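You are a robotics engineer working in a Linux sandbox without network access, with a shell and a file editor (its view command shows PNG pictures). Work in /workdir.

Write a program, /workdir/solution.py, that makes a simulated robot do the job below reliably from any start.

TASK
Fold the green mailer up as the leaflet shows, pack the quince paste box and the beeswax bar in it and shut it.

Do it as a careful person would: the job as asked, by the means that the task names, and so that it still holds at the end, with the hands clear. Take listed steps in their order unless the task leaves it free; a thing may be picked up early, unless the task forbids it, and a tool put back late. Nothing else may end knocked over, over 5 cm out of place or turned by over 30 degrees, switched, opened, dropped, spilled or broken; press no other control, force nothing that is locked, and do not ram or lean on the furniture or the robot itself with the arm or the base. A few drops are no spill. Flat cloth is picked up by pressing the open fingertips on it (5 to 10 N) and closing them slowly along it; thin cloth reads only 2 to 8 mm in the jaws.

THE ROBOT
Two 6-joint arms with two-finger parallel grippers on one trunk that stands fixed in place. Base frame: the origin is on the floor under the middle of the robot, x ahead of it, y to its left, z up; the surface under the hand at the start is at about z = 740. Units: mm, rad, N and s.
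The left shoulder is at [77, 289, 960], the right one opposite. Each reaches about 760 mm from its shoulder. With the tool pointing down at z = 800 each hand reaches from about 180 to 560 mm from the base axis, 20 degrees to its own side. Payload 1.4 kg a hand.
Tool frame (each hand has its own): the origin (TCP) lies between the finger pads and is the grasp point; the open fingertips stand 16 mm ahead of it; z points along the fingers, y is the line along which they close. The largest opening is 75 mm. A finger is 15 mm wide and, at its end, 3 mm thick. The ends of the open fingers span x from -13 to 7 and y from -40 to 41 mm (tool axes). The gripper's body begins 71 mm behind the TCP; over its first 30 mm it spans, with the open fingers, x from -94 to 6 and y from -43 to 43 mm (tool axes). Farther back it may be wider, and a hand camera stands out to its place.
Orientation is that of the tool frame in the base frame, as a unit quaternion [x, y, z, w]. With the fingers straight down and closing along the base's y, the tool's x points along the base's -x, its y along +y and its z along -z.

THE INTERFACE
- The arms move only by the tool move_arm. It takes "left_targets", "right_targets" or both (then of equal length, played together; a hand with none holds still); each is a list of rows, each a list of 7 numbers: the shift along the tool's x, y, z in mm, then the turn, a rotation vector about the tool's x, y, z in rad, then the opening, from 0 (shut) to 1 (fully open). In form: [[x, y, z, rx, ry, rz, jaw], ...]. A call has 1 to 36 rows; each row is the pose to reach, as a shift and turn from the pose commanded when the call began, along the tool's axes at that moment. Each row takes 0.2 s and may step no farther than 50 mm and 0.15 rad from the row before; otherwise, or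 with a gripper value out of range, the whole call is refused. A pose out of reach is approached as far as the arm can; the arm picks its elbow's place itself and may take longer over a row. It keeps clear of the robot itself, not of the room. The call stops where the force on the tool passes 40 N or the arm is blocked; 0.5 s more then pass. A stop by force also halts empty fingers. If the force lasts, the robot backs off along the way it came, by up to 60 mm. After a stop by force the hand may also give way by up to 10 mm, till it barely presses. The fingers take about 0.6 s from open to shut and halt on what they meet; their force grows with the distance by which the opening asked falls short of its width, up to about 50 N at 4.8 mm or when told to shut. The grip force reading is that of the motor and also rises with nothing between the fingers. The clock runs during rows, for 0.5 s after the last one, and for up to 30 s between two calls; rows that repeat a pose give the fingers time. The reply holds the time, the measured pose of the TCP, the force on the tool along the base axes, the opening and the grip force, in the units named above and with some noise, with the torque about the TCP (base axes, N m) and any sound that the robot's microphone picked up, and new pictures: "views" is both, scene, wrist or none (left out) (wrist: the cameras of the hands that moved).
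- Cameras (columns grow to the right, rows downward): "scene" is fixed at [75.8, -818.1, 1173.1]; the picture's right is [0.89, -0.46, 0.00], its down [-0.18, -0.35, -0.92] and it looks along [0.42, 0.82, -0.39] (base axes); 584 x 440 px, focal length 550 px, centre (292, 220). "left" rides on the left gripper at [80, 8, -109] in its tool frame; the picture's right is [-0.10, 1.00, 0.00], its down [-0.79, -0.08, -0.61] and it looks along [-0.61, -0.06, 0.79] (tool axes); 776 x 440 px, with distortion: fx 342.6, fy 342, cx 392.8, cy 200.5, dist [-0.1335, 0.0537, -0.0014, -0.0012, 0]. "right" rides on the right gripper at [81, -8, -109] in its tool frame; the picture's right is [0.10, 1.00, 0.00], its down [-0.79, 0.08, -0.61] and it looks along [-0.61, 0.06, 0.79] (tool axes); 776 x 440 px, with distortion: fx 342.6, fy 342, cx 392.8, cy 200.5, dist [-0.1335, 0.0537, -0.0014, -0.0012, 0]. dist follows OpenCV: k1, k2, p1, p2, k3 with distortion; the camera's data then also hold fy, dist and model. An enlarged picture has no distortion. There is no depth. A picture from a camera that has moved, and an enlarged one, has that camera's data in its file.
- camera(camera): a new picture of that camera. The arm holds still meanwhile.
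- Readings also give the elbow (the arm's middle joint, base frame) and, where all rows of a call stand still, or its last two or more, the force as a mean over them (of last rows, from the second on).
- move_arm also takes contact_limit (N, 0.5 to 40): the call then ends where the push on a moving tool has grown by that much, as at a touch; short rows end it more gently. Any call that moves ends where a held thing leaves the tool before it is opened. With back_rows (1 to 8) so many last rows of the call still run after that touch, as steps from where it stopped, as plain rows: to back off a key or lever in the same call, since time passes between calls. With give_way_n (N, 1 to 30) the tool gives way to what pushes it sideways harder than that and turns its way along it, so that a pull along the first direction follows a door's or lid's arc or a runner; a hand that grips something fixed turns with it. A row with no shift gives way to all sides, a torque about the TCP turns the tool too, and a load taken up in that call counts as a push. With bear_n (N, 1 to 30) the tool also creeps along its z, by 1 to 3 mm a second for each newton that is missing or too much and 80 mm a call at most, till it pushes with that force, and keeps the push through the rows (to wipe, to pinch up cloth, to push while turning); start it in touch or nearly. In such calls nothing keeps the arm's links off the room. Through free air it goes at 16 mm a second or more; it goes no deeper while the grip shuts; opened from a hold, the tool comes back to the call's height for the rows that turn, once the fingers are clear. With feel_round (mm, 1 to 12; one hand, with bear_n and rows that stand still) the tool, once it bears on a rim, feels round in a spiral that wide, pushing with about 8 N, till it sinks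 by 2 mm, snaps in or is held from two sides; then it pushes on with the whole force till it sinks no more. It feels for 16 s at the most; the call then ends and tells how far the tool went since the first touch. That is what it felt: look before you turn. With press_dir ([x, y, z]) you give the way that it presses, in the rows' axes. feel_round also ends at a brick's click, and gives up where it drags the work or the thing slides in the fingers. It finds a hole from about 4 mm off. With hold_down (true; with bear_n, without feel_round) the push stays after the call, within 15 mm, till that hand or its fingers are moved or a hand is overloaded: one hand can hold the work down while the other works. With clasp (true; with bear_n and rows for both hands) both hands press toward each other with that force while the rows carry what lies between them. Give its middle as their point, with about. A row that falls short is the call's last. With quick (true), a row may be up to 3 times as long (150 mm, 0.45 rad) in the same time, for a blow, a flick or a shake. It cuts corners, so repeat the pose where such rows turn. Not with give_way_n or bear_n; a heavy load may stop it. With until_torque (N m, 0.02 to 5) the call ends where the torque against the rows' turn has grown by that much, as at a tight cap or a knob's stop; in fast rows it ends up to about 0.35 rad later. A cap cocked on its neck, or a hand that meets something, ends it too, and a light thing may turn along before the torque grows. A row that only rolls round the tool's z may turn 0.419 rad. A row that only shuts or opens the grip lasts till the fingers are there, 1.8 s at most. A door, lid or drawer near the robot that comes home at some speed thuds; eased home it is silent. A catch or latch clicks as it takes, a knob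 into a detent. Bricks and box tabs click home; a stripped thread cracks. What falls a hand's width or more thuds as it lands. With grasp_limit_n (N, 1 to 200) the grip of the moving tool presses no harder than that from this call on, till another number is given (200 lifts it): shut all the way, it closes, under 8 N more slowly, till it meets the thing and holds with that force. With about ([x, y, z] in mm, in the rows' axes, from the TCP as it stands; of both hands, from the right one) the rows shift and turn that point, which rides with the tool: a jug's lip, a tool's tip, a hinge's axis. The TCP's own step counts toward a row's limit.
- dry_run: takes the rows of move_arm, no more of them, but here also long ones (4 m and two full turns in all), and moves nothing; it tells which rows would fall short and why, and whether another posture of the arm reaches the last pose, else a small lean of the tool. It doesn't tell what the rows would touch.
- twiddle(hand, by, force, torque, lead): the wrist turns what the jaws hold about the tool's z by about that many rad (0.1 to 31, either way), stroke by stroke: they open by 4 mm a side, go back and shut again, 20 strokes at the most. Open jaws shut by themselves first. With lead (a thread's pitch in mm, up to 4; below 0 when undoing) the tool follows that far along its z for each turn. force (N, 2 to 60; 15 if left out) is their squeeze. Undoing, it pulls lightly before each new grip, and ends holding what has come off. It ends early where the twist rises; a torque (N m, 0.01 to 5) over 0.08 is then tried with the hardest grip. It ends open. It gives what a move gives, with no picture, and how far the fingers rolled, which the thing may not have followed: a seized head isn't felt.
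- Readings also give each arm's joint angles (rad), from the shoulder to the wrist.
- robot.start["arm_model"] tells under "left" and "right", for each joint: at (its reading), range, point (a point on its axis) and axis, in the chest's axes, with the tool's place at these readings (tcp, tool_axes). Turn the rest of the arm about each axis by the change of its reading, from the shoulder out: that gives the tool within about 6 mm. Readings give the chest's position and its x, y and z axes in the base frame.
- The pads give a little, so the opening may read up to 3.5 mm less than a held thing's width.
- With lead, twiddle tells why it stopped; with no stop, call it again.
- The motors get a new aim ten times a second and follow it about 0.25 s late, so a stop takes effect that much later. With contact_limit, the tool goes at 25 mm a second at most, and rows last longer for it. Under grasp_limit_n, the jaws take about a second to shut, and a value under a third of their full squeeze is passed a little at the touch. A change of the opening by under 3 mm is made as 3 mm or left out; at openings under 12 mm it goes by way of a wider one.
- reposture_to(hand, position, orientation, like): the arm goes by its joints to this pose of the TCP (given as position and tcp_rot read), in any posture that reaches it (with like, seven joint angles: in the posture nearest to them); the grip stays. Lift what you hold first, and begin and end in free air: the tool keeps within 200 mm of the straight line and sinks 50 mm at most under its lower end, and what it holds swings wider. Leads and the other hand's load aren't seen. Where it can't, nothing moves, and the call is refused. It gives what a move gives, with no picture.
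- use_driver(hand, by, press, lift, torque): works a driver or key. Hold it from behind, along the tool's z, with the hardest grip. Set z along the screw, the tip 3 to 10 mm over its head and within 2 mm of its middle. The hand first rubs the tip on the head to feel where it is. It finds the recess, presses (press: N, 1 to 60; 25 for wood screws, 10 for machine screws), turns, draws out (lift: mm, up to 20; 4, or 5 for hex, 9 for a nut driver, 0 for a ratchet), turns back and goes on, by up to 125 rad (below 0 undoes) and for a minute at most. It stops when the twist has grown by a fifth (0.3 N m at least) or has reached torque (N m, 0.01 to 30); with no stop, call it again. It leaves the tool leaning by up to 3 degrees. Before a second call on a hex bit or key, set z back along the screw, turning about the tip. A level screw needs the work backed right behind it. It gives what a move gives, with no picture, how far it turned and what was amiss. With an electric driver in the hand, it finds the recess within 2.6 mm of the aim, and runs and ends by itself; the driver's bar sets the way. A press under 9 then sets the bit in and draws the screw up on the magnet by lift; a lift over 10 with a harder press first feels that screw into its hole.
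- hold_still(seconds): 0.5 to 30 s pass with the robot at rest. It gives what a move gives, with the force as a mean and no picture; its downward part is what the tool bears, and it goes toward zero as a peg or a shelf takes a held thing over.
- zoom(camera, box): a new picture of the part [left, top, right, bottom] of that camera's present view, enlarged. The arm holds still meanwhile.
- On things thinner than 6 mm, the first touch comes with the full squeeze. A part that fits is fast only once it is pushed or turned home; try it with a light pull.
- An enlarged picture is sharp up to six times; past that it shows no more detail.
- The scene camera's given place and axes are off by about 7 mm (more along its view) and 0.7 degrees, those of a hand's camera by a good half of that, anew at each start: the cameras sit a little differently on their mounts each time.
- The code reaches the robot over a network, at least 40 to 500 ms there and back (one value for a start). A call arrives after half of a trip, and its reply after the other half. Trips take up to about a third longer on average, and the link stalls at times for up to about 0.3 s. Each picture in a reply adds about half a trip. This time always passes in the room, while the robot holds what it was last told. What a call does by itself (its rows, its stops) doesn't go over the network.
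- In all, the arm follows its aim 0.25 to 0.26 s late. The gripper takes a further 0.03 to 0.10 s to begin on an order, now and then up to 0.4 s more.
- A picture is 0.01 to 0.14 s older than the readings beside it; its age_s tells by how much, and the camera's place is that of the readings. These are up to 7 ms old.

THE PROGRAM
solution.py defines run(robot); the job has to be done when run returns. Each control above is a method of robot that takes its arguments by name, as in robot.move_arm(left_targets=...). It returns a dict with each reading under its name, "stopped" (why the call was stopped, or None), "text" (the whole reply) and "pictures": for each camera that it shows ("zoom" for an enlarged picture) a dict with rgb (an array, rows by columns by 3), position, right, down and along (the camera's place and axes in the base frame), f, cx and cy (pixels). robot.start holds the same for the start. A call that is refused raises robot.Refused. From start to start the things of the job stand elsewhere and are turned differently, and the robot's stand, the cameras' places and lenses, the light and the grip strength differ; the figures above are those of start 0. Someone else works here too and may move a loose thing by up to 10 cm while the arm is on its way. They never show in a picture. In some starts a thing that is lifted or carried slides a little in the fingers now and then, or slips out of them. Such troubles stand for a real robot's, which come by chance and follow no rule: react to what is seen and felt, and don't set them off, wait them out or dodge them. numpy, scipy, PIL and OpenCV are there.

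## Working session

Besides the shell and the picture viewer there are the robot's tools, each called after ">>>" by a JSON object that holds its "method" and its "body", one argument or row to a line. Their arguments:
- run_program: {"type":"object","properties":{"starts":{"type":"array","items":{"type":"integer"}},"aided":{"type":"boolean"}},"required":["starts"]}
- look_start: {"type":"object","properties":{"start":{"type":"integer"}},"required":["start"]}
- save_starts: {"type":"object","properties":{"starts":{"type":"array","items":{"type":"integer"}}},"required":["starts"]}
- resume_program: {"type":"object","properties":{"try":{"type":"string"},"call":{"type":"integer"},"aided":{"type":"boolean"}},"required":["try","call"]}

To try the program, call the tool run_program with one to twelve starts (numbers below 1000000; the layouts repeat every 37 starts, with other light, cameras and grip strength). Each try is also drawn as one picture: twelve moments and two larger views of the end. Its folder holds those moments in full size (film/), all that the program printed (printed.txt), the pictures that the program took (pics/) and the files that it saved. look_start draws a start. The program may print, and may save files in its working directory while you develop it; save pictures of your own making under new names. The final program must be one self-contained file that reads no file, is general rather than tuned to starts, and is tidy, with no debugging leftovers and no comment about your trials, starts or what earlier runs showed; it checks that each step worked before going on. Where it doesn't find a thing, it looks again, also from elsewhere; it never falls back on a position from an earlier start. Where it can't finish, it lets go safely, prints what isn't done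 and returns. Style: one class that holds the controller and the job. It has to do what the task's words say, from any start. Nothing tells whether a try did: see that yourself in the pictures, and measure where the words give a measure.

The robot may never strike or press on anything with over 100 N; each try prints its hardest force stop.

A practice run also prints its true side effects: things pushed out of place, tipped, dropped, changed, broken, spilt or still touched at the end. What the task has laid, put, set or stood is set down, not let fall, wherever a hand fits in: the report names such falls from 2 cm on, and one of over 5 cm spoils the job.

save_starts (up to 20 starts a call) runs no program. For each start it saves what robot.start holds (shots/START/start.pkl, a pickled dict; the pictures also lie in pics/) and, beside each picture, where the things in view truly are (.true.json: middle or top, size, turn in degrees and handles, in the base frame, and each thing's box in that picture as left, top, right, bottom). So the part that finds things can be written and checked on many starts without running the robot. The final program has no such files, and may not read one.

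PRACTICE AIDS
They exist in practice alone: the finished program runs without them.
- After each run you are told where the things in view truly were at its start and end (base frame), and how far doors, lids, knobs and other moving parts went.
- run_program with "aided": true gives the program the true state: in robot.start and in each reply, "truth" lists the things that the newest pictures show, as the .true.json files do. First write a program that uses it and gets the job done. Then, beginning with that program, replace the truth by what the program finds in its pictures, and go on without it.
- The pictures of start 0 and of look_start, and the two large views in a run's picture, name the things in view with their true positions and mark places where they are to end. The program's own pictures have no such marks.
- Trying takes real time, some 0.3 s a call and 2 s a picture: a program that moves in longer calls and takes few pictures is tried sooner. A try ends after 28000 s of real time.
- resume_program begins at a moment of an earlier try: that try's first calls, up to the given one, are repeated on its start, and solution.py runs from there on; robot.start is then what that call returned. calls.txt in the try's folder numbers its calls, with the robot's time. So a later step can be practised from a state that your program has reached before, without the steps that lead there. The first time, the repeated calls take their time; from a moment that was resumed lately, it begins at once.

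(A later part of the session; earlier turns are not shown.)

```bash
cd /workdir && cat dev/see.py
```

```text
from core import *
from scipy import ndimage

FINGER = np.array([(5.8, 14.9, -28.8), (5.8, 6.7, -6.8), (5.8, 2.9, 16.2), (4.3, 0, 17.2), (-7.5, 0, 14.2), (-17.7, 0, 2.2), (-37, 0, -27.8), (-47.7, 0, -42.8)])
FINGER_ROOT = np.array([(7, 0, -62), (7, 31, -62), (-70, 0, -62), (-70, 31, -62)])
BODY = np.array([(x, y, z) for x, wide, z in ((-94, 50, -62), (-3, 50, -62), (-94, 50, -100), (-30, 50, -100), (-74, 30, -230), (-14, 30, -230)) for y in (wide, -wide)], float)
GOODS = {"quince paste box": (85.0, 48.0, 19.0, (13, 26)), "beeswax bar": (78.0, 42.0, 18.0, (33, 54))}
SLOT = [(89.2, 18.5), (89.2, 43), (93.8, 43), (93.8, 18.5)]


def sight(picture):
    """A picture with its camera (`axes`: right, down and along as columns) and how green each pixel is."""
    axes = Rotation.from_matrix(np.column_stack([picture[k] for k in ("right", "down", "along")])).as_matrix()
    red, green, blue = cv2.split(cv2.GaussianBlur(np.ascontiguousarray(picture["rgb"]).astype("f"), (0, 0), 0.7))
    excess = green - 0.75 * red - 0.25 * blue
    return dict(picture, axes=axes, position=np.array(picture["position"], float), excess=excess,
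                green=np.clip((excess / (green + 8) - 0.08) / 0.14, 0, 1), wood=(red > 1.15 * blue + 5) & (excess < 0))


def corrected(view, mount, flaws=None):
    """The view of a hand's camera, put where that camera truly is."""
    position, axes = view["position"], view["axes"]
    if flaws is not None:
        turn, shift = arm_error(view["hand"], *view["tool"], flaws)
        position, axes = view["tool"][0] + shift + turn @ (position - view["tool"][0]), turn @ axes
    return dict(view, position=position + axes @ mount[:3], axes=axes @ spin(mount[3:], 1))


def project(view, points):
    """Pixels of base-frame points; NaN for points far outside the lens' field."""
    d = (points - view["position"]) @ view["axes"]
    x, y = d[..., 0] / d[..., 2], d[..., 1] / d[..., 2]
    r2 = x * x + y * y
    k1, k2, p1, p2, _ = view.get("dist", np.zeros(5))
    scale = np.where((d[..., 2] > 10) & (r2 < 6), 1 + k1 * r2 + k2 * r2 * r2, np.nan)
    x, y = x * scale + 2 * p1 * x * y + p2 * (r2 + 2 * x * x), y * scale + p1 * (r2 + 2 * y * y) + 2 * p2 * x * y
    return np.stack([view["cx"] + view["f"] * x, view["cy"] + view.get("fy", view["f"]) * y], -1)


def sample(image, pixels):
    flat = np.nan_to_num(pixels, nan=-9).reshape(-1, 2)
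    return ndimage.map_coordinates(image, flat.T[::-1], float, order=1, cval=np.nan).reshape(pixels.shape[:-1])


def along_line(corners, spacing):
    """Points along a line of corners, with the line's direction at each."""
    found = []
    for a, b in zip(corners, corners[1:]):
        count = int(np.linalg.norm(b - a) // spacing)
        found += [(a + (b - a) * (i + 0.5) / count, unit(b - a)) for i in range(count)]
    return found


def panel_borders():
    """Points along every panel's border as it lies flat: panel numbers, points, outward normals, and whether each is a cut edge."""
    loops = [(n, corners, 1) for n, (*_, corners) in enumerate(NET.values())]
    loops += [(0, [(u * a, v * b) for u, v in SLOT], -1) for a in (1, -1) for b in (1, -1)]
    found = []
    for number, corners, sense in loops:
        corners = np.array([(*c, 0) for c in corners + corners[:1]], float)
        for point, direction in along_line(corners, 4.5):
            normal = np.cross(direction, Z)
            normal *= sense * np.sign(normal @ (point - corners.mean(0)))
            hinge = any(way is not None and abs((point[:2] - at) @ way[:2]) < 0.5 and abs(normal @ way) > 0.99
                        and min(np.dot(c, abs(way[1::-1])) for c in panel) < point[:2] @ abs(way[1::-1]) < max(np.dot(c, abs(way[1::-1])) for c in panel)
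                        for _, at, way, panel in NET.values())
            found.append((number, point, normal, not hinge, sense < 0))
    return tuple(map(np.array, zip(*found)))


PANEL, BORDER, OUTWARD, CUT, IN_SLOT = panel_borders()


def stacked(place, angles):
    """Rotations and offsets of all panels in the base frame, for a mailer at (x, y, yaw)."""
    frames = folded(angles)
    turn = spin(Z, place[2])
    return (np.array([turn @ frames[name][0] for name in NET]),
            np.array([turn @ frames[name][1] + (*place[:2], TABLE) for name in NET]))


def carried(frames, numbers, points):
    return np.einsum("nij,nj->ni", frames[0][numbers], points) + frames[1][numbers]


def first_hit(panels, eye, points):
    """How far toward each point (1 = at the point) the line of sight meets card; inf where it meets none."""
    nearest = np.full(len(points), np.inf)
    for rotation, offset, (*_, corners) in zip(*panels, NET.values()):
        origin, rays = (eye - offset) @ rotation, (points - eye) @ rotation
        t = (CARD * (origin[2] > CARD / 2) - origin[2]) / rays[:, 2]
        a = np.array(corners, float)
        b = np.roll(a, -1, 0) - a
        off = (origin + rays * t[:, None])[:, None, :2] - a
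        sides = b[:, 0] * off[..., 1] - b[:, 1] * off[..., 0]
        inside = (t > 0) & ((sides >= 0).all(1) | (sides <= 0).all(1))
        nearest[inside] = np.minimum(nearest, t)[inside]
    return nearest


def normals_at(view, points, directions):
    """Picture normals of edges that run these ways, to the left of each as the picture shows it."""
    tangent = project(view, points + directions) - project(view, points)
    return tangent[:, ::-1] * (1, -1) / np.linalg.norm(tangent, axis=1)[:, None]


def mailer_outline(view, panels):
    """The border points where green should end in this view, against the background, a slot or a brown cut edge."""
    rotation, eye = panels[0][PANEL], view["position"]
    above = ((eye - panels[1][PANEL]) * rotation[:, :, 2]).sum(1) > CARD / 2
    flat = BORDER + Z * CARD * above[:, None]
    points = carried(panels, PANEL, flat)
    out = np.einsum("nij,nj->ni", rotation, OUTWARD)
    along = np.cross(out, rotation[:, :, 2]) * np.where(above, 1, -1)[:, None]
    aside = np.cross(along, points - eye)
    aside /= np.linalg.norm(aside, axis=1)[:, None]
    wide = (aside * out).sum(1)
    clear = np.isinf(first_hit(panels, eye, points + 2 * aside)) & np.isinf(first_hit(panels, eye, points + 6 * aside))
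    brown = IN_SLOT | CUT & (((eye - points) * out).sum(1) > 0.4 * np.linalg.norm(eye - points, axis=1))
    seen = first_hit(panels, eye, points - 2 * out) > 0.995
    normal = normals_at(view, points, along)
    keep = (clear | brown) & seen & (wide > 0.1) & np.isfinite(sample(view["green"], project(view, points)) + normal[:, 0])
    return PANEL[keep], flat[keep], normal[keep]


def finger_outline(view, tool):
    found = [found for s in (1, -1) for found in along_line((FINGER + Y * OPEN / 2)[::s] * (1, s, 1), 2.0)]
    points, directions = map(np.array, zip(*found))
    numbers = np.zeros(len(points), int)
    return numbers, points, normals_at(view, carried(tool, numbers, points), directions @ tool[0][0].T)


def match(view, pixels, normals, reach):
    """Along each normal, the offset of the nearest clear step from green to something else; NaN where there is none."""
    steps = np.arange(-reach - 4, reach + 4.1)
    line = pixels[:, None] + normals[:, None] * steps[:, None]
    green, excess = sample(view["green"], line), sample(view["excess"], line)
    drop = np.nan_to_num((green[:, :-8] + green[:, 2:-6]) / 2 - np.minimum(green[:, 5:-3], green[:, 6:-2]))
    slope = np.nan_to_num(excess[:, 3:-5] - excess[:, 5:-3])
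    steps = steps[4:-4]
    best = (drop + 0.1 * slope / (1 + slope.max(1, initial=0)[:, None]) - 0.3 * np.abs(steps) / reach).argmax(1)
    weight = np.maximum(slope, 1e-3) ** 2 * (np.abs(steps - steps[best][:, None]) < 3)
    return np.where(drop[np.arange(len(best)), best] > 0.45, (weight * steps).sum(1) / weight.sum(1), np.nan)


def fit_edges(model, outline, spread, reaches):
    """Robust Gauss-Newton on edges. `model` turns parameters into views and frames; the parameters are 0 give or take `spread`.

    Gives the parameters, their remaining spread, and for each outline point its frame's number and whether it lies on an edge."""
    x = np.zeros(len(spread))
    for reach in reaches:
        views, frames = model(x)
        picks = [outline(view, frames) for view in views]

        def pixels(x):
            views, frames = model(x)
            return [project(view, carried(frames, *pick[:2])) for view, pick in zip(views, picks)]

        here, normals = pixels(x), np.concatenate([pick[2] for pick in picks])
        offsets = np.concatenate([match(view, at, pick[2], reach) for view, at, pick in zip(views, here, picks)])
        slopes = np.column_stack([((np.concatenate(pixels(x + 0.01 * d)) - np.concatenate(here)) * normals).sum(1) * 100 for d in np.diag(spread)])
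        usable = np.isfinite(offsets + slopes.sum(1))
        step, misses = np.zeros(len(x)), offsets[usable]
        for scale in (reach, reach / 2, reach / 4, reach / 4):
            weighted = slopes[usable].T / (1 + (misses / max(scale, 1)) ** 2) / max(2.5, reach / 2) ** 2
            certainty = weighted @ slopes[usable] + np.eye(len(x))
            step = np.linalg.solve(certainty, weighted @ offsets[usable] - x / spread)
            misses = offsets[usable] - slopes[usable] @ step
        x = x + step * spread
    return x, spread * np.sqrt(np.diag(np.linalg.inv(certainty))), np.concatenate([pick[0] for pick in picks]), np.abs(offsets) < 2.5


def ground(xs, ys, height):
    """A grid of points over the table; rows go along x."""
    return np.stack([*np.meshgrid(xs, ys, indexing="ij"), np.full((len(xs), len(ys)), TABLE + height)], -1)


def search_blank(views):
    """The place (x, y, yaw) where the flat mailer best covers what is green and leaves out what is wood."""
    cell, half = 6.0, 48
    xs, ys = np.arange(-100, 950, cell), np.arange(-650, 650, cell)
    pixels = [project(view, ground(xs, ys, CARD)) for view in views]
    green, wood = (sum(np.nan_to_num(sample(view[k].astype("f"), at)) for view, at in zip(views, pixels)) for k in ("green", "wood"))
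    green, wood = (np.float32(votes / (green + wood + 0.3)) for votes in (green, wood))
    best = (-np.inf,)
    for yaw in range(0, 360, 4):
        turn = spin(Z, yaw)[:2, :2]
        shape = np.zeros((2 * half + 1,) * 2, "f")
        cv2.fillPoly(shape, [np.int32(np.round((OUTLINE - (0, 70)) @ turn.T / cell + half)[:, ::-1])], 1)
        ring = cv2.dilate(shape, np.ones((7, 7))) - shape
        score = cv2.matchTemplate(green - wood, shape, cv2.TM_CCORR) - cv2.matchTemplate(green, ring, cv2.TM_CCORR)
        i, j = np.unravel_index(score.argmax(), score.shape)
        best = max(best, (score[i, j], *(np.array([xs[i + half], ys[j + half]]) - turn @ (0, 70)), wrap(yaw)))
    return np.array(best[1:])


def cast(view, pixels, height):
    """Where the pixels' lines of sight meet the level that far over the table."""
    lens = np.array([[view["f"], 0, view["cx"]], [0, view.get("fy", view["f"]), view["cy"]], [0, 0, 1]])
    rays = np.insert(cv2.undistortPoints(np.float32(pixels), lens, view.get("dist")).reshape(-1, 2), 2, 1, axis=1) @ view["axes"].T
    return np.float32(view["position"][:2] + rays[:, :2] * (TABLE + height - view["position"][2]) / np.minimum(rays[:, 2:], -0.01))


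def spot_good(view, name, floor=0.0):
    """The patch of a good's colour whose footprint is nearest its size: (misfit in mm, middle, yaw), or None."""
    length, width, height, hues = GOODS[name]
    hue, rich, light = cv2.split(cv2.cvtColor(cv2.GaussianBlur(np.float32(view["rgb"]) / 255, (0, 0), 0.7), cv2.COLOR_RGB2HSV))
    patch = np.uint8(ndimage.binary_opening((hue > hues[0]) & (hue < hues[1]) & (rich > 0.57) & (light > 0.1), np.ones((2, 2))))
    count, groups = cv2.connectedComponents(cv2.dilate(patch, np.ones((9, 9))))
    found = []
    for group in range(1, count):
        pixels = cv2.findNonZero(patch * (groups == group))
        if len(pixels) < 40:
            continue
        area, foot = cv2.intersectConvexConvex(*(cv2.convexHull(cast(view, cv2.convexHull(pixels), floor + z)) for z in (0, height)))
        if area > 0.3 * length * width:
            middle, size, yaw = cv2.minAreaRect(foot)
            if 150 < middle[0] < 760 and abs(middle[1]) < 620:
                found.append((abs(max(size) - length) + abs(min(size) - width), np.array([*middle, TABLE + floor]), yaw + 90 * (size[0] < size[1])))
    return min(found, key=lambda good: good[0], default=None)


class See(Core):
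    def snap(self, hand):
        """A new picture from the hand's camera, with both hands' readings."""
        picture = self.robot.camera(camera=hand)["pictures"][hand]
        return dict(sight(picture), hand=hand, tool=self.reading(hand), grippers=[(h, self.reading(h), self.state[h + "_opening"]) for h in HANDS])

    def unmasked(self, view):
        return corrected(view, self.mount[view["hand"]], self.flaws[view["hand"]])

    def masked(self, view):
        """The view with the grippers blanked out."""
        true = self.unmasked(view)
        hidden = np.zeros(view["green"].shape, "u1")
        for hand, (position, rotation), jaw in view["grippers"]:
            turn, shift = arm_error(hand, position, rotation, self.flaws[hand])
            for s in (1, -1):
                finger = np.vstack([FINGER[::-1], FINGER_ROOT]) * (1, s, 1) + Y * s * jaw / 2
                for part in (finger[:7], np.vstack([finger[:2], finger[6:]]), BODY):
                    corners = project(true, position + shift + part @ (turn @ rotation).T)
                    corners = corners[np.isfinite(corners).all(1)]
                    if len(corners):
                        cv2.fillConvexPoly(hidden, cv2.convexHull(np.int32(corners)), 1)
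        return dict(view, green=np.where(cv2.dilate(hidden, np.ones((7, 7))), np.nan, view["green"]))

    def put(self, place):
        self.centre, self.axes = np.array([*place[:2], TABLE]), spin(Z, place[2])
        self.U, self.V = self.axes[:, 0], self.axes[:, 1]

    def look_from(self, x, middle, apart, height, lean, tilt):
        """Pictures from both hands, held at either side of a line along x."""
        self.travel({h: self.place((x, middle + apart * SIDE[h], TABLE + height), self.leaning(-Y * SIDE[h], lean, tilt), OPEN) for h in HANDS}, TABLE + 100)
        self.stay(HANDS, 1)
        return [self.snap(h) for h in HANDS]

    def fit_arms(self, shots):
        for hand in HANDS:
            own = [view for view in shots if view["hand"] == hand]
            view = dict(own[0], **{k: np.max([shot[k] for shot in own], 0) for k in ("green", "excess")})
            tool = view["tool"][1][None], view["tool"][0][None]
            self.mount[hand], *_, found = fit_edges(lambda x: ([corrected(view, x)], tool), finger_outline, MOUNT_SPREAD, (30, 20, 10, 5, 4, 4))
            print('mount', hand, self.mount[hand], found.mean())
        start = search_blank([self.unmasked(view) for view in shots])
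        views = [self.masked(view) for view in shots]
        flaws = lambda x: dict(zip(HANDS, x[3:].reshape(2, -1)))
        x, *_, found = fit_edges(lambda x: ([corrected(v, self.mount[v["hand"]], flaws(x)[v["hand"]]) for v in views], stacked(start + x[:3], {})),
                                 mailer_outline, np.r_[20, 20, 6, FLAW_SPREAD, FLAW_SPREAD], (50, 40, 25, 15, 8, 4, 4))
        self.flaws = flaws(x)
        self.put(start + x[:3])
        print('arms', start, start + x[:3], self.flaws, found.mean(), len(found))
        return found.mean()

    def calibrate(self):
        """Find the flat mailer and use it as a target to measure how each camera sits and how far each arm is off its readings."""
        shots = self.look_from(305, 0, 140, 200, 0, -20)
        self.put(search_blank(shots))
        middle = np.clip(self.spot(0, 60)[1], -90, 90)
        for posture in ((400, middle, 115, 125, 8, 8), (400, middle, 130, 105, 48, 12), (425, middle, 105, 135, 15, 26)):
            shots += self.look_from(*posture)
        self.fit_arms(shots)
        self.sync(*HANDS)
        return shots

    def track(self, views, free=(), spread=(10, 10, 4), loose=8.0, reaches=(20, 12, 6, 4, 4)):
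        start = np.r_[self.centre[:2], self.yaw, [self.angles.get(name, 0) for name in free]]
        model = lambda x: (views, stacked((start + x)[:3], {**self.angles, **dict(zip(free, (start + x)[3:]))}))
        x, left, numbers, found = fit_edges(model, mailer_outline, np.r_[spread, [loose] * len(free)], reaches)
        return start + x, left, numbers, found
```

```bash
cd /workdir && cat dev/s1.py dev/s2.py
```

```text
from see import *
class S1(See):
    def grasp_for(self, hand, point, yaw, tilts):
        """The easiest grip across a good: (ease, fingertips' place, tool, the good's long axis as the hand has it)."""
        best = (-9, None)
        for along in (spin(Z, yaw)[:, 0], -spin(Z, yaw)[:, 0]):
            for tilt in tilts:
                for lean in (0, 7, -7):
                    r = spin(along, lean) @ frame(-Z + along * tan(tilt), -along)
                    grip = np.r_[point[:2], TABLE + 4 + 7 * sin(abs(tilt)) + 24 * sin(abs(lean))] - along * tilt / 4.5
                    p = self.place(grip, r)[0]
                    score = min(self.slack(hand, p, r), self.slack(hand, p + Z * 45, r), 0.3) - abs(lean) / 50 - abs(tilt - 15) / 500
                    if score > best[0]:
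                        best = (score, grip, r, along)
        return best

    def find_good(self, name, views=()):
        """A good's rough place and yaw: from these views, else from new ones along the table and from the scene camera."""
        def fresh():
            yield views
            for x, apart, tilt in ((305, 330, -20), (380, 220, 0), (380, 450, 0), (305, 140, -20)):
                yield [self.unmasked(view) for view in self.look_from(x, 0, apart, 200, 0, tilt)]
            yield [sight(self.robot.camera(camera="scene")["pictures"]["scene"])]

        for batch in fresh():
            found = [good for view in batch if (good := spot_good(view, name)) and good[0] < 35]
            if found:
                return min(found, key=lambda good: good[0])[1:]
        raise Trouble(f"the {name} is nowhere to be seen")

    def draw_in(self, hand, point, name):
        """Press on a good that lies too far out to be gripped, and slide it nearer."""
        out = unit((point - (60, 300 * SIDE[hand], 0)) * (1, 1, 0))
        self.land(hand, point + Z * (GOODS[name][2] + 4), frame(-Z + out * tan(36), -out), height=830)
        self.shift(hand, -out * 150, step=15, bear_n=5, press=-Z)
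        self.unload(hand)

    def take(self, name, point, yaw, tilts):
        """Grip a good across its width, after a look from close above; gives the hand and the good's middle and long axis."""
        for attempt in range(8):
            hand = HANDS[int(point[1] < 0)]
            ease, grip, tool, along = self.grasp_for(hand, point, yaw, tilts)
            print('take', name, hand, ease, point, yaw, tool[:, 2])
            if ease < -0.12:
                self.draw_in(hand, point, name)
                point, yaw = self.find_good(name)
                continue
            self.travel({hand: self.place(grip + Z * 50, tool, OPEN)}, 850)
            seen = spot_good(self.unmasked(self.snap(hand)), name)
            print('  seen', seen); self.good_truth(name)
            if not seen or seen[0] > 35:
                point, yaw = self.find_good(name)
                continue
            steady = seen[0] < 10 and np.linalg.norm(seen[1] - point) < 25 and abs(wrap(2 * (seen[2] - yaw))) < 30
            turn, shift = spin(Z, wrap(2 * (seen[2] - yaw)) / 2), seen[1] - point
            point, yaw = seen[1:]
            if not steady:
                continue
            self.trace(hand, [(grip + shift + Z * z, turn @ tool, OPEN) for z in (32, 0)], step=20)
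            self.move({hand: [(None, None, 0)]}, grasp_limit_n=20)
            print('  grip', self.state[hand + '_opening'], self.tip(hand))
            self.shift(hand, Z * 16)
            if abs(self.state[hand + "_opening"] - GOODS[name][1] + 1) < 5:
                return hand, point, turn @ along
            self.move({hand: [(self.aim[hand][0] - Z * 12,), (None, None, OPEN), (None,), (None,)]}, grasp_limit_n=200)
            self.withdraw(hand, 60)
        raise Trouble(f"the {name} could not be gripped")

    def set_down(self, hand, name):
        self.stay([hand], 5, bear_n=3, press=-Z); self.show('set', hand)
        self.move({hand: [(self.pose(hand)[0], None, GOODS[name][1] + 14)]}, grasp_limit_n=200)

    def park(self, name, views, x):
        """Put a good out of the way of the mailer, pointing away from the robot."""
        hand, point, along = self.take(name, *self.find_good(name, views), (0, 10, 20, 30, 40, -10))
        turn = spin(Z, -np.degrees(np.arctan2(along[1], along[0])))
        goal = np.array([x, 460 * SIDE[hand], TABLE])
        held, tool = self.aim[hand]
        held = goal + turn @ (held - point)
        self.move({hand: [(held + Z * 2, turn @ tool), (held - Z * 10,)]}, step=30)
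        self.set_down(hand, name)
        self.shift(hand, Z * 50)
        self.sync(hand)
        self.parked[name] = goal, 0.0

    def locate(self):
        """Find the flat mailer afresh."""
        for x, tilt in ((305, -20), (340, -5), (305, -20)):
            middle = np.clip(self.spot(0, 60)[1], -70, 70)
            views = [self.unmasked(self.masked(view)) for view in self.look_from(x, middle, 130, 200, 0, tilt)]
            self.put(search_blank(views))
            place, _, _, found = self.track(views)
            self.put(place)
            print('locate', place, found.mean(), len(found)); self.pose_truth()
            if found.mean() > 0.55:
                return
        raise Trouble("the flat mailer is not in sight")

    def drag(self, centre, yaw):
        c0, yaw0 = self.spot(0, 55), self.yaw
        turn = wrap(yaw - yaw0)
        goal = centre + spin(Z, yaw) @ (0, 55, 0)
        reach = lambda c, a: ((OUTLINE - (0, 55)) @ spin(Z, a)[0, :2]).max() + c[0]
        limit = max(reach(c0, yaw0), reach(goal, yaw)) + 5
        part = min(1.25, 55 / max(abs(turn), 1))
        n = int(max(abs(turn) * part / 5, np.linalg.norm(goal - c0) * part / 15, 2))
        way = []
        for t in np.linspace(0, part, n + 1):
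            c, a = c0 + (goal - c0) * t, yaw0 + turn * t
            way.append((c - X * max(0, reach(c, a) - limit - 60 * max(0, t - 1)), spin(Z, a)))
        grid = np.array([(u, v, CARD) for u in range(-210, 211, 15) for v in range(-100, 281, 15)
                         if not (70 < abs(u) < 112 and abs(v) < 60) and not (abs(u) > 80 and 45 < abs(v) < 77)], float)
        track = np.array([c + (grid - (0, 55, 0)) @ r.T for c, r in way])
        slid = grid + 0.3 * (track[-1] - track[0]) @ spin(Z, yaw0 + turn * part / 2)
        inside = lambda points: np.array([cv2.pointPolygonTest(OUTLINE.astype("f"), (p[0], p[1]), True) for p in points])
        keep = (inside(grid) > 20) & (inside(slid) > 12)
        track = track[:, keep]
        near = np.clip(c0[0] - 50, 325, 365)
        cost = {}
        for h in HANDS:
            span = np.hypot(track[..., 0] - 60, track[..., 1] - 300 * SIDE[h]).max(0)
            cost[h] = np.maximum(0, span - 500) + 2 * np.maximum(0, near - track[..., 0].min(0))
        gap = (track[:, :, None, 1] - track[:, None, :, 1]).min(0)
        total = cost["left"][:, None] + cost["right"][None] + np.maximum(0, 170 - gap) - 0.1 * np.minimum(gap, 260)
        pick = dict(zip(HANDS, np.unravel_index(total.argmin(), total.shape)))
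        print('pick', {h: grid[keep][pick[h]] for h in HANDS}, total.min(), gap[pick['left'], pick['right']])
        tool = frame(-Z + X * tan(10), -X)
        path = {h: track[:, pick[h]] + Z * 4 for h in HANDS}
        self.travel({h: self.place(path[h][0] + Z * 30, tool) for h in HANDS}, 810)
        self.move({h: [self.place(path[h][0], tool)] for h in HANDS})
        down = dict(bear_n=8, press=-Z)
        self.stay(HANDS, 5, **down)
        for h in HANDS:
            path[h][:, 2] = self.tip(h, aimed=True)[2]
        lag = {h: unit(path[h][-1] - path[h][-2]) * (32, 20, 0) for h in HANDS}
        self.move({h: [self.place(p, tool) for p in [*path[h][1:], path[h][-1] + lag[h]]] for h in HANDS}, **down)
        for h in HANDS: self.show('dragged', h)
        self.unload(*HANDS)

    def lay_out(self):
        views = [self.unmasked(view) for view in self.calibrate()]
        self.calibrated()
        yaw = 0 if abs(self.yaw) < 90 else 180
        centre = np.array([np.clip(self.spot(0, 60)[0], 365, 420), 0, TABLE])
        for name in GOODS:
            self.park(name, views, centre[0] + 70)
        for attempt in range(6):
            self.locate()
            if abs(wrap(self.yaw - yaw)) < 7 and np.linalg.norm(self.centre - centre) < 18:
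                break
            self.drag(centre, yaw)
from s1 import *
class S2(S1):
    @staticmethod
    def leaning(toward, lean, tilt=10.0):
        """Tool whose pads face along `toward`, the tips leading that way by `lean` and away from the robot by `tilt`."""
        ahead = np.cross(toward, Z)
        ahead = ahead * np.sign(ahead[0])
        return spin(np.cross(toward, Z), lean) @ frame(-Z + ahead * tan(tilt), -ahead)

    def land(self, hand, point, tool, jaw=0.0, facing=None, force=4.0, height=800.0, **options):
        self.travel({hand: self.place(point + Z * 30, tool, jaw, facing)}, height)
        self.move({hand: [self.place(point + Z * 5, tool, jaw, facing)]})
        self.stay([hand], 5, bear_n=force, press=-Z, **options)

    def lean_on(self, hand, force):
        """Press the fingertips down in stages and leave them pressing."""
        way = unit(self.aim[hand][1][:, 2] - Z)
        for attempt in range(3):
            if all(self.stay([hand], 3, bear_n=f, press=way, hold_down=True) for f in (0.5 * force, 0.85 * force, force)):
                self.show('hold', hand)
                return

    def hold(self, hand, point, tool, force, height=830.0):
        self.land(hand, point, tool, height=height)
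        self.lean_on(hand, force)

    def withdraw(self, hand, by=60.0):
        self.sync(hand)
        self.shift(hand, -self.aim[hand][1][:, 2] * by, step=20)

    def pry(self, hand, edge, toward, preload, path, height=800.0):
        """Push a fingertip against the edge of a flat flap and lift the flap by friction along (ahead, up) points."""
        self.land(hand, edge - toward * 11, self.leaning(toward, 10, 0), 60, toward, height=height)
        start = self.tip(hand, toward, aimed=True)
        way = [self.place(start + toward * (11 + preload) * t, self.leaning(toward, 10 + preload / 3.6 * t, 0), 60, toward)
               for t in np.linspace(0.1, 1, 10) ** 1.5]
        self.move({hand: way}, step=7, bear_n=3, press=-Z)
        self.show('nipped', hand, toward)
        start = self.aim[hand][0]
        self.move({hand: [(start + toward * ahead + Z * (up + 5),) for ahead, up in path]}, step=5)
        self.show('up', hand, toward); self.look('pried')
        here = self.pose(hand)[0]
        self.move({hand: [(here - toward * (25 + path[-1][0]),)]}, step=20)
        self.sync(hand)

    def roles(self):
        self.U, self.V = self.axes[:, 0], self.axes[:, 1]
        return HANDS if self.V[1] > 0 else HANDS[::-1]

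    def trace(self, hand, path, holder=None, facing=None, limit=40.0, step=12.0):
        """Lead a fingertip through (point, tool, opening), making up for the arm's give and the holder's."""
        for point, tool, jaw in path:
            lag = 1.1 * (self.tip(hand, facing, aimed=True) - self.tip(hand, facing))
            lag *= min(1, limit / max(np.linalg.norm(lag), 1))
            drift = (self.tip(holder) - self.anchor) * (1, 1, 0) if holder else 0
            self.move({hand: [self.place(point + drift + lag, tool, jaw, facing)]}, step=step)
            self.traced(hand, point + drift, facing, holder)

    def fold_front(self):
        back, front = self.roles()
        V = self.V
        u = -28 * np.sign(self.U[0])
        self.hold(back, self.spot(u, 27, CARD), self.leaning(-V, 20, 12), 28)
        self.pry(front, self.spot(u, -124), V, 66, [(0, 0), (0, 24), (3, 30)])
        self.look('front rest', update=True)
        self.anchor = self.tip(back)
        self.roles(); V = self.V
        self.land(front, self.spot(u, -137), self.leaning(V, 32, 0), 38, V, height=770)
        floor = self.local(self.tip(front, V))[2]
        self.shift(front, V * 42, step=3, bear_n=2, press=-Z)
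        self.show('under', front, V)
        self.shift(front, Z * 10)
        path = []
        for a in (14, 30, 48, 68, 90, 110, 126, 138, 146, 146):
            r = np.interp(a, (14, 42, 72), (60, 56, 48))
            path.append((self.spot(u, -59 - r * cos(a) - 2 * sin(a), floor + r * sin(a) - 4 * min(0, cos(a))),
                         self.leaning(V, np.interp(a, (14, 42, 90, 146), (36, 45, 30, 40)), a / 20), 38))
        path[-1] = (*path[-1][:2], 0)
        self.trace(front, path, back, V); self.look('front')
        self.stay([front], 10, bear_n=18, press=unit(V * 0.5 - Z)); self.show('creased', front); self.look('front creased')
        self.withdraw(back)
        self.look('front held', update=True)

    def fold_back(self):
        back, front = self.roles()
        V = self.V
        u = self.local(self.tip(front))[0]
        self.pry(back, self.spot(u, 297), -V, 42, [(0, 0), (0, 45), (12, 90), (42, 133)], height=830)
        self.look('back rest', 800, update=True)
        self.anchor = self.tip(front)
        self.roles(); V = self.V
        tool = self.leaning(-V, 48, 5)
        self.move({back: [self.place(self.spot(u, v, z), tool) for v, z in ((335, 90), (325, 12))]})
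        self.sync(back)
        path = [(self.spot(u, v, z), tool, 0) for v, z in ((318, 9), (275, 9), (262, 60), (215, 118), (172, 128), (152, 70), (140, 25), (134, 6), (114, 5))]
        for a in (20, 40, 62, 85, 105, 122, 135, 146, 146):
            path.append((self.spot(u, 59 + 52 * cos(a) + 4.5 * sin(a), 1.5 + 52 * sin(a) - 3 * cos(a)), self.leaning(-V, np.interp(a, (60, 146), (48, 38)), 5), 0))
        for part in (path[:5], path[5:8], path[8:10], path[10:13], path[13:]):
            self.trace(back, part, front, step=20)
        self.look('back', 700)
        self.stay([back], 30, bear_n=22, press=unit(-V * 0.5 - Z)); self.show('creased', back)
        self.robot.hold_still(seconds=10)
        self.move({back: [self.place(*p) for p in path[-3:10:-1]] + [self.place(self.spot(u, 130, 45), tool)]}, step=15)
        self.look('back rest', 700)
        self.withdraw(front, 110)
        self.look('both', 700, update=True)
```

```bash
cd /workdir && cat dev/s3.py dev/s4.py dev/s5.py
```

```text
from s2 import *
class S3(S2):
    def turn_to_face(self):
        back, front = self.roles()
        self.rest(front, height=1000)
        self.roles()
        u = -30 * SIDE[back]
        tool = self.leaning(self.V, 0, 10)
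        grip = self.place(self.spot(u, -61, 36), tool, 50)
        self.withdraw(back, 30)
        self.travel({back: (grip[0] + Z * 45, self.leaning(self.V, 0, 25), 50)}, 1020)
        self.trace(back, [(self.spot(u, -61, z), tool, 50) for z in (70, 36)], step=20)
        self.move({back: [(None, None, 0)]})
        print('  pinch', self.state[back + '_opening']); self.look('pinched', update=True)
        goal = np.array([np.clip(self.centre[0] + 10, 400, 425), 0, TABLE])
        turn = wrap(-90 - self.yaw)
        held, tool = self.tip(back) - self.centre, self.pose(back)[1]
        path = [(self.centre + (goal - self.centre) * t * t - X * 15 * sin(180 * t) + spin(Z, turn * t) @ held + Z * (3 if t < 1 else 0),
                 spin(Z, turn * t) @ tool, 0) for t in (0.05, 0.3, 0.55, 0.8, 0.98, 1)]
        self.trace(back, path, step=25)
        self.move({back: [(None, None, 50)]})
        self.withdraw(back, 60)
        self.look('turned', update=True)

    def steady(self, s, force=18.0):
        """The hand of the other side presses on the base; gives (worker, holder)."""
        worker, holder = HANDS[::-s]
        self.roles()
        tool = self.leaning(s * self.U, 8, 19)
        self.travel({holder: self.place(self.spot(-52 * s, -12, 85), tool),
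                     worker: self.place(self.spot(215 * s, -20, 110), self.leaning(-s * self.U, 35, 0))}, 850)
        self.hold(holder, self.spot(-52 * s, -14, CARD), tool, force, height=780)
        self.anchor = self.tip(holder)
        return worker, holder

    def ear_path(self, s, end):
        inward = -s * self.U
        path = []
        for a in (-55, -20, 20, 60, 95, 125, 145, 152 + 4 * end):
            reach = np.interp(a, (-55, 0), (48, 36))
            if end < 0:
                tool = spin(Z, s * np.interp(a, (-20, 70, 150), (-55, 0, 5))) @ self.leaning(inward, np.interp(a, (0, 90), (25, 33)), np.interp(a, (20, 90, 150), (0, 12, 5)))
            else:
                tool = spin(Z, -s * np.interp(a, (-20, 60, 135), (0, 40, 68))) @ self.leaning(inward, np.interp(a, (30, 100), (50, 44)), 0)
            path.append((self.spot(s * (95 + reach * cos(a)), end * (61 - reach * sin(a)), 22), tool, 0))
        return path

    def fold_ear(self, s, end, worker, holder):
        path = self.ear_path(s, end)
        if end > 0:
            way = [self.place(self.spot(190 * s, v, 45), path[0][1]) for v in (self.local(self.tip(worker))[1], 105)]
        else:
            way = [self.place(self.spot(180 * s, -10, 90), path[3][1]), self.place(path[0][0] + Z * 68, path[0][1])]
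        self.move({worker: way + [self.place(*path[0])]})
        self.trace(worker, path[1:], holder, limit=22, step=20)
        self.robot.hold_still(seconds=2)
        self.move({worker: [self.place(*p) for p in path[-3:2:-1]] + [self.place(self.spot(175 * s, 10 * end, 45), path[2][1])]}, step=25)
        self.look('ear rest', 500, update=True)
        self.anchor = self.tip(holder)

    def square_up(self, s, end, worker, holder):
        """Pinch an ear and swing its wall upright, till the ear stands on the base."""
        tool = self.leaning(-s * self.U, 5, 20)
        grip = self.spot(96 * s, 38 * end, 42)
        self.travel({worker: self.place(grip + Z * 45, tool, 40)}, 830)
        self.trace(worker, [(grip + Z * z, tool, 40) for z in (35, 0)], holder, step=20)
        self.move({worker: [(None, None, 0)]}, grasp_limit_n=15)
        self.show('ear pinched', worker)
        start = self.tip(worker, aimed=True)
        self.move({worker: [self.place(start - self.V * end * 20 * t, spin(self.U, 16 * end * t) @ tool) for t in (0.2, 0.4, 0.6, 0.8, 1, 1, 1, 1)]},
                  bear_n=7, press=-Z)
        self.show('swung', worker)
        self.move({worker: [(self.pose(worker)[0], None, 40)] * 2}, grasp_limit_n=200)
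        self.withdraw(worker, 50)
        self.look('square rest', 500, update=True)
        self.anchor = self.tip(holder)

    def fold_ears(self):
        for s in (1, -1):
            worker, holder = self.steady(s, 24)
            for end in (1, -1):
                self.fold_ear(s, end, worker, holder)
            if s > 0:
                self.withdraw(holder, 85)
        for end in (-1, 1):
            self.square_up(s, end, worker, holder)
        return worker, holder
from s3 import *
class S4(S3):
    def lift_side(self, s, worker, holder):
        inward = -s * self.U
        self.pry(worker, self.spot(232 * s, -14), inward, 38, [(0, 0), (2, 30), (12, 55), (26, 75)])
        self.look('side rest', 600, update=True)
        self.anchor = self.tip(holder)
        self.land(worker, self.spot(246 * s, -14), self.leaning(inward, 45, 0), force=2.5, height=810)
        self.shift(worker, inward * 36, step=3, bear_n=2, press=-Z)
        self.show('under', worker)
        self.shift(worker, Z * 12)
        path = [(self.spot(s * (98 + 105 * cos(a)), -14, 1 + 105 * sin(a)), self.leaning(inward, 45, a / 6), 0) for a in (15, 35, 55, 75)]
        path += [(self.spot(s * u, -12, z), self.leaning(inward, lean, 18), 0) for u, z, lean in ((102, 100, 56), (90, 93, 66), (85, 84, 72), (85, 76, 72))]
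        self.trace(worker, path, holder, limit=20, step=20)

    def iron(self, hand, forces):
        for force in forces:
            self.stay([hand], 5, bear_n=force, press=-Z, hold_down=True)
            self.show('iron', hand)

    def leave_ridge(self, s, worker):
        self.stay([worker], 8, bear_n=3, press=-Z)
        self.move({worker: [(self.pose(worker)[0] + Z * 60,), self.place(self.spot(180 * s, -10, 135), self.leaning(-s * self.U, 42, 12))]})
        self.sync(worker)

    def crease_rim(self, s, worker, holder):
        """One hand lies across the top of the side wall while the other bends the inner wall down, so that the narrow rim takes the bend."""
        P = self.spot(80 * s, 0, 50)
        self.iron(worker, (10, 22)); self.look('iron', 400, P, update=True)
        self.anchor = self.tip(worker)
        path = [(self.spot(s * (92 - 48 * cos(a) - 2 * sin(a)), -8, 69 - 48 * sin(a) + 2 * cos(a)), self.leaning(s * self.U, 30, 24), 0) for a in (-10, 20, 40, 55)]
        self.unload(holder, rise=85)
        self.move({holder: [self.place(self.spot(u * s, -8, 112), path[0][1]) for u in (-10, 42)]})
        self.trace(holder, path, worker, limit=15, step=20); self.look('swing', 400, P)
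        self.robot.hold_still(seconds=3)
        tool = self.leaning(s * self.U, 8, 19)
        self.move({holder: [self.place(*path[2]), self.place(self.spot(-10 * s, -12, 45), tool), self.place(self.spot(-54 * s, -14, 8), tool)]})
        self.stay([holder], 5, bear_n=4, press=-Z)
        self.lean_on(holder, 18)
        self.leave_ridge(s, worker)
        self.look('sprung', 400, P, update=True)
        self.anchor = self.tip(holder)

    def roll_side(self, s, worker, holder):
        """Gather the side wall between the open fingers, pinch it shut and press its tabs down into the slots."""
        inward = -s * self.U; P = self.spot(80 * s, 0, 50)
        path = [(self.spot(s * u, -10, z), self.leaning(inward, lean, tilt), jaw) for u, z, lean, jaw, tilt in (
            (170, 80, 42, 62, 12), (133, 78, 42, 62, 12), (105, 85, 42, 62, 12), (76, 83, 42, 62, 12), (59, 76, 42, 62, 12),
            (53, 66, 42, 62, 12), (58, 47, 28, 50, 15), (67, 30, 14, 38, 18), (76, 22, 3, 28, 18))]
        self.move({worker: [self.place(path[0][0] + Z * z, *path[0][1:], inward * -1) for z in (45, 0)]})
        self.trace(worker, path[1:], holder, -inward, limit=16, step=15); self.look('roll', 400, P)
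        tool = self.leaning(inward, -7, 18)
        self.move({worker: [self.place(self.spot(93 * s, -10, 20), tool, 22)] + [self.place(self.spot(97 * s, -10, z), tool) for z in (20, 21, 22, 22, 22)]})
        self.show('pinched', worker); self.look('pinched', 400, P)
        self.stay([worker], 4, grasp_limit_n=6)
        self.move({worker: [(self.pose(worker)[0], None, jaw) for jaw in (13, 16, 20, 30, 40)]}, grasp_limit_n=200)
        self.withdraw(worker, 70); self.look('free', 400, P)
        tool = self.leaning(inward, 66, 18)
        self.move({worker: [self.place(self.spot(u * s, -10, z), tool) for u, z in ((100, 100), (85, 78))]})
        self.iron(worker, (5, 12, 20))
        self.leave_ridge(s, worker); self.look('side done', 400, P, update=True)
        self.anchor = self.tip(holder)

    def fold_side(self, s, worker, holder):
        self.lift_side(s, worker, holder)
        self.crease_rim(s, worker, holder)
        before = self.clicks
        for attempt in range(3):
            self.roll_side(s, worker, holder)
            if self.clicks > before:
                break
        self.withdraw(holder, 85)
from s4 import *
class S5(S4):
    def pack(self, name, s):
        hand, *_ = self.take(name, *self.parked[name], (27,))
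        self.roles()
        over = self.leaning(self.U, 0, 27)
        self.move({hand: [self.place(self.spot(175 * s, -8, 22), over)]}, step=30)
        self.trace(hand, [(self.spot(u * s, v, z), over, 0) for u, v, z in ((160, -8, 90), (30, -5, 90), (30, -2, 55), (30, -1, 17))], step=25)
        self.set_down(hand, name)
        self.shift(hand, Z * 35 - self.V * 8)
        self.sync(hand)
        self.look('packed', 400, update=True); self.good_truth(name, True)
        return hand

    def on_lid(self, lid, u, along, inside=0.0):
        """Point by its distance along the lid from the hinge and its distance off the lid's inner face."""
        return self.spot(u, 59 - along * sin(lid) - inside * cos(lid), 66.5 + along * cos(lid) - inside * sin(lid))

    def wing_tool(self, s, lid, pitch=35.0):
        up = self.on_lid(lid, 0, 1) - self.on_lid(lid, 0, 0)
        return frame(-s * self.U * cos(pitch) - up * sin(pitch), up)

    def wing_path(self, s):
        path = []
        for a, jaw in ((-50, 0), (-15, 0), (15, 15), (42, 38), (70, 48), (100, 48), (125, 44), (145, 36)):
            inside = 38 * sin(a) - 4 * cos(a)
            path.append((self.on_lid(2, s * (87 + 38 * cos(a) + 2 * sin(a)), 72, inside), self.wing_tool(s, 2), jaw))
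        return path

    def clamp(self, s, lid):
        return self.on_lid(lid, 56 * s, 74, 1.5), self.wing_tool(s, lid), 0

    def fold_wing(self, s, holder):
        worker = HANDS[s > 0]
        self.anchor = self.tip(holder)
        path = self.wing_path(s)
        self.travel({worker: self.place(self.on_lid(2, 190 * s, 85, -36), path[0][1])}, 900)
        self.trace(worker, path[:5], holder, self.V, limit=20, step=20); self.look('wing', 500)
        self.trace(worker, path[5:], holder, self.V, limit=20, step=20); self.look('wing', 500)
        self.move({worker: [self.place(*self.clamp(s, 0))] * 4}); self.show('clamped', worker)
        self.look('clamped', 500, update=True)
        return worker

    def tuck_point(self, lid, tuck, reach, u):
        face = self.on_lid(lid, u, 114.5 + reach * cos(tuck) + 2.5 * sin(tuck), reach * sin(tuck) - 2.5 * cos(tuck))
        tool = self.leaning(self.U, 22, np.interp(lid + tuck, (70, 155), (10, 40)))
        return face + tool[:, 0] * 7 * np.clip((lid + tuck - 100) / 20, -1, 1), tool, 0

    def fold_wings(self):
        self.roles()
        self.hold("right", self.spot(30, -16, 21), self.leaning(-self.U, 6, 22), 15, height=800)
        self.fold_wing(-1, "right")
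        self.stay(["left"], 5, bear_n=8, press=-Z, hold_down=True)
        self.withdraw("right", 100)
        self.fold_wing(1, "left")
        self.release_wing(-1, 0)

    def release_wing(self, s, lid):
        hand = HANDS[s > 0]
        self.move({hand: [(self.pose(hand)[0], None, 20)] * 3})
        self.sync(hand)
        self.trace(hand, [(self.on_lid(lid, u * s, 80, inside), self.wing_tool(s, lid), jaw) for u, inside, jaw in ((62, 24, 34), (85, 36, 46), (135, 36, 46))], None, self.V, limit=10, step=20)
        self.sync(hand)
        self.look('wing rest', 500, update=True)

    def crease_tuck(self):
        self.trace("right", [self.clamp(1, lid) for lid in (10, 22)], limit=10)
        self.stay(["right"], 5, bear_n=6, press=-Z)
        self.anchor = self.tip("right")
        path = [self.tuck_point(22, tuck, 46, -20) for tuck in (-35, 0, 30, 55, 78, 95, 108, 108)]
        self.travel({"left": self.place(*path[0])}, TABLE + 275); self.look('behind', 500)
        self.trace("left", path[1:4], "right", limit=22, step=20); self.look('tuck', 500)
        self.trace("left", path[4:6], "right", limit=22, step=20); self.look('tuck', 500)
        self.trace("left", path[6:], "right", limit=22, step=20); self.look('tuck', 500)
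        self.move({"left": [self.place(*path[3]), self.place(path[2][0] + Z * 30, path[2][1])]})
        self.sync("left")
        self.look('tuck rest', 500)
        self.trace("right", [self.clamp(1, 12)], limit=10)
        self.release_wing(1, 12)

    def astride(self, lid, tuck, reach, tilt, jaw):
        """Open fingers over the lid's front edge, the near pad on the tuck flap."""
        tool = spin(self.U, tilt) @ frame(-Z + self.U * tan(25), -self.U)
        return self.on_lid(lid, 10, 114.5 + reach * cos(tuck) + 2 * sin(tuck), reach * sin(tuck) - 2 * cos(tuck)), tool, jaw

    def tuck_path(self):
        return [self.astride(*pose) for pose in (
            (4, 30, 40, 14, 75), (8, 55, 40, 10, 75), (26, 60, 40, 5, 75), (40, 70, 40, 3, 75), (44, 88, 40, 3, 68), (45, 102, 40, 6, 60),
            (45, 109, 40, 9, 54), (45, 109, 40, 9, 54))]

    def shut(self):
        tool = self.leaning(-self.U, 66, 18)
        self.move({"right": [self.place(self.spot(u, -5, z), tool) for u, z in ((150, 100), (100, 90), (91, 76))]})
        self.iron("right", (8, 18))
        self.look('ridge', 500, update=True)
        self.anchor = self.tip("right")
        path = self.tuck_path()
        self.move({"left": [self.place(*path[0], self.V)]})
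        self.trace("left", path[1:4], "right", self.V, limit=22, step=20); self.look('tuck', 500)
        for point in path[4:]:
            self.trace("left", [point], "right", self.V, limit=32, step=20); self.look('tuck', 400)
        for v, z, tilt, facing, limit in ((-47, 95, 13, 1, 14), (-50, 82, 15, 1, 16), (-52, 72, 16, 1, 16), (-8, 87, 8, -1, 5), (-28, 89, 0, -1, 8)):
            self.trace("left", [(self.spot(10, v, z), self.astride(0, 0, 0, tilt, 0)[1], 54)], "right", facing * self.V, limit=limit); self.look('entered', 400)
        self.stay(["right"], 8, bear_n=3, press=-Z)
        self.move({"right": [(self.pose("right")[0] + Z * 12,), (self.pose("right")[0] + Z * 50 + self.U * 90,)]})
        self.look('free', 400)
        self.stay(["left"], 10, bear_n=8, press=-Z); self.show('on lid', 'left', -self.V); self.look('down', 400)
        self.stay(["left"], 10, bear_n=16, press=-Z); self.show('on lid', 'left', -self.V); self.look('down', 400)
        self.robot.hold_still(seconds=10)
        self.unload("left"); self.sync("right"); self.rest(*HANDS); self.look('end', 400)
        self.robot.hold_still(seconds=10); self.look('end', 400)
```

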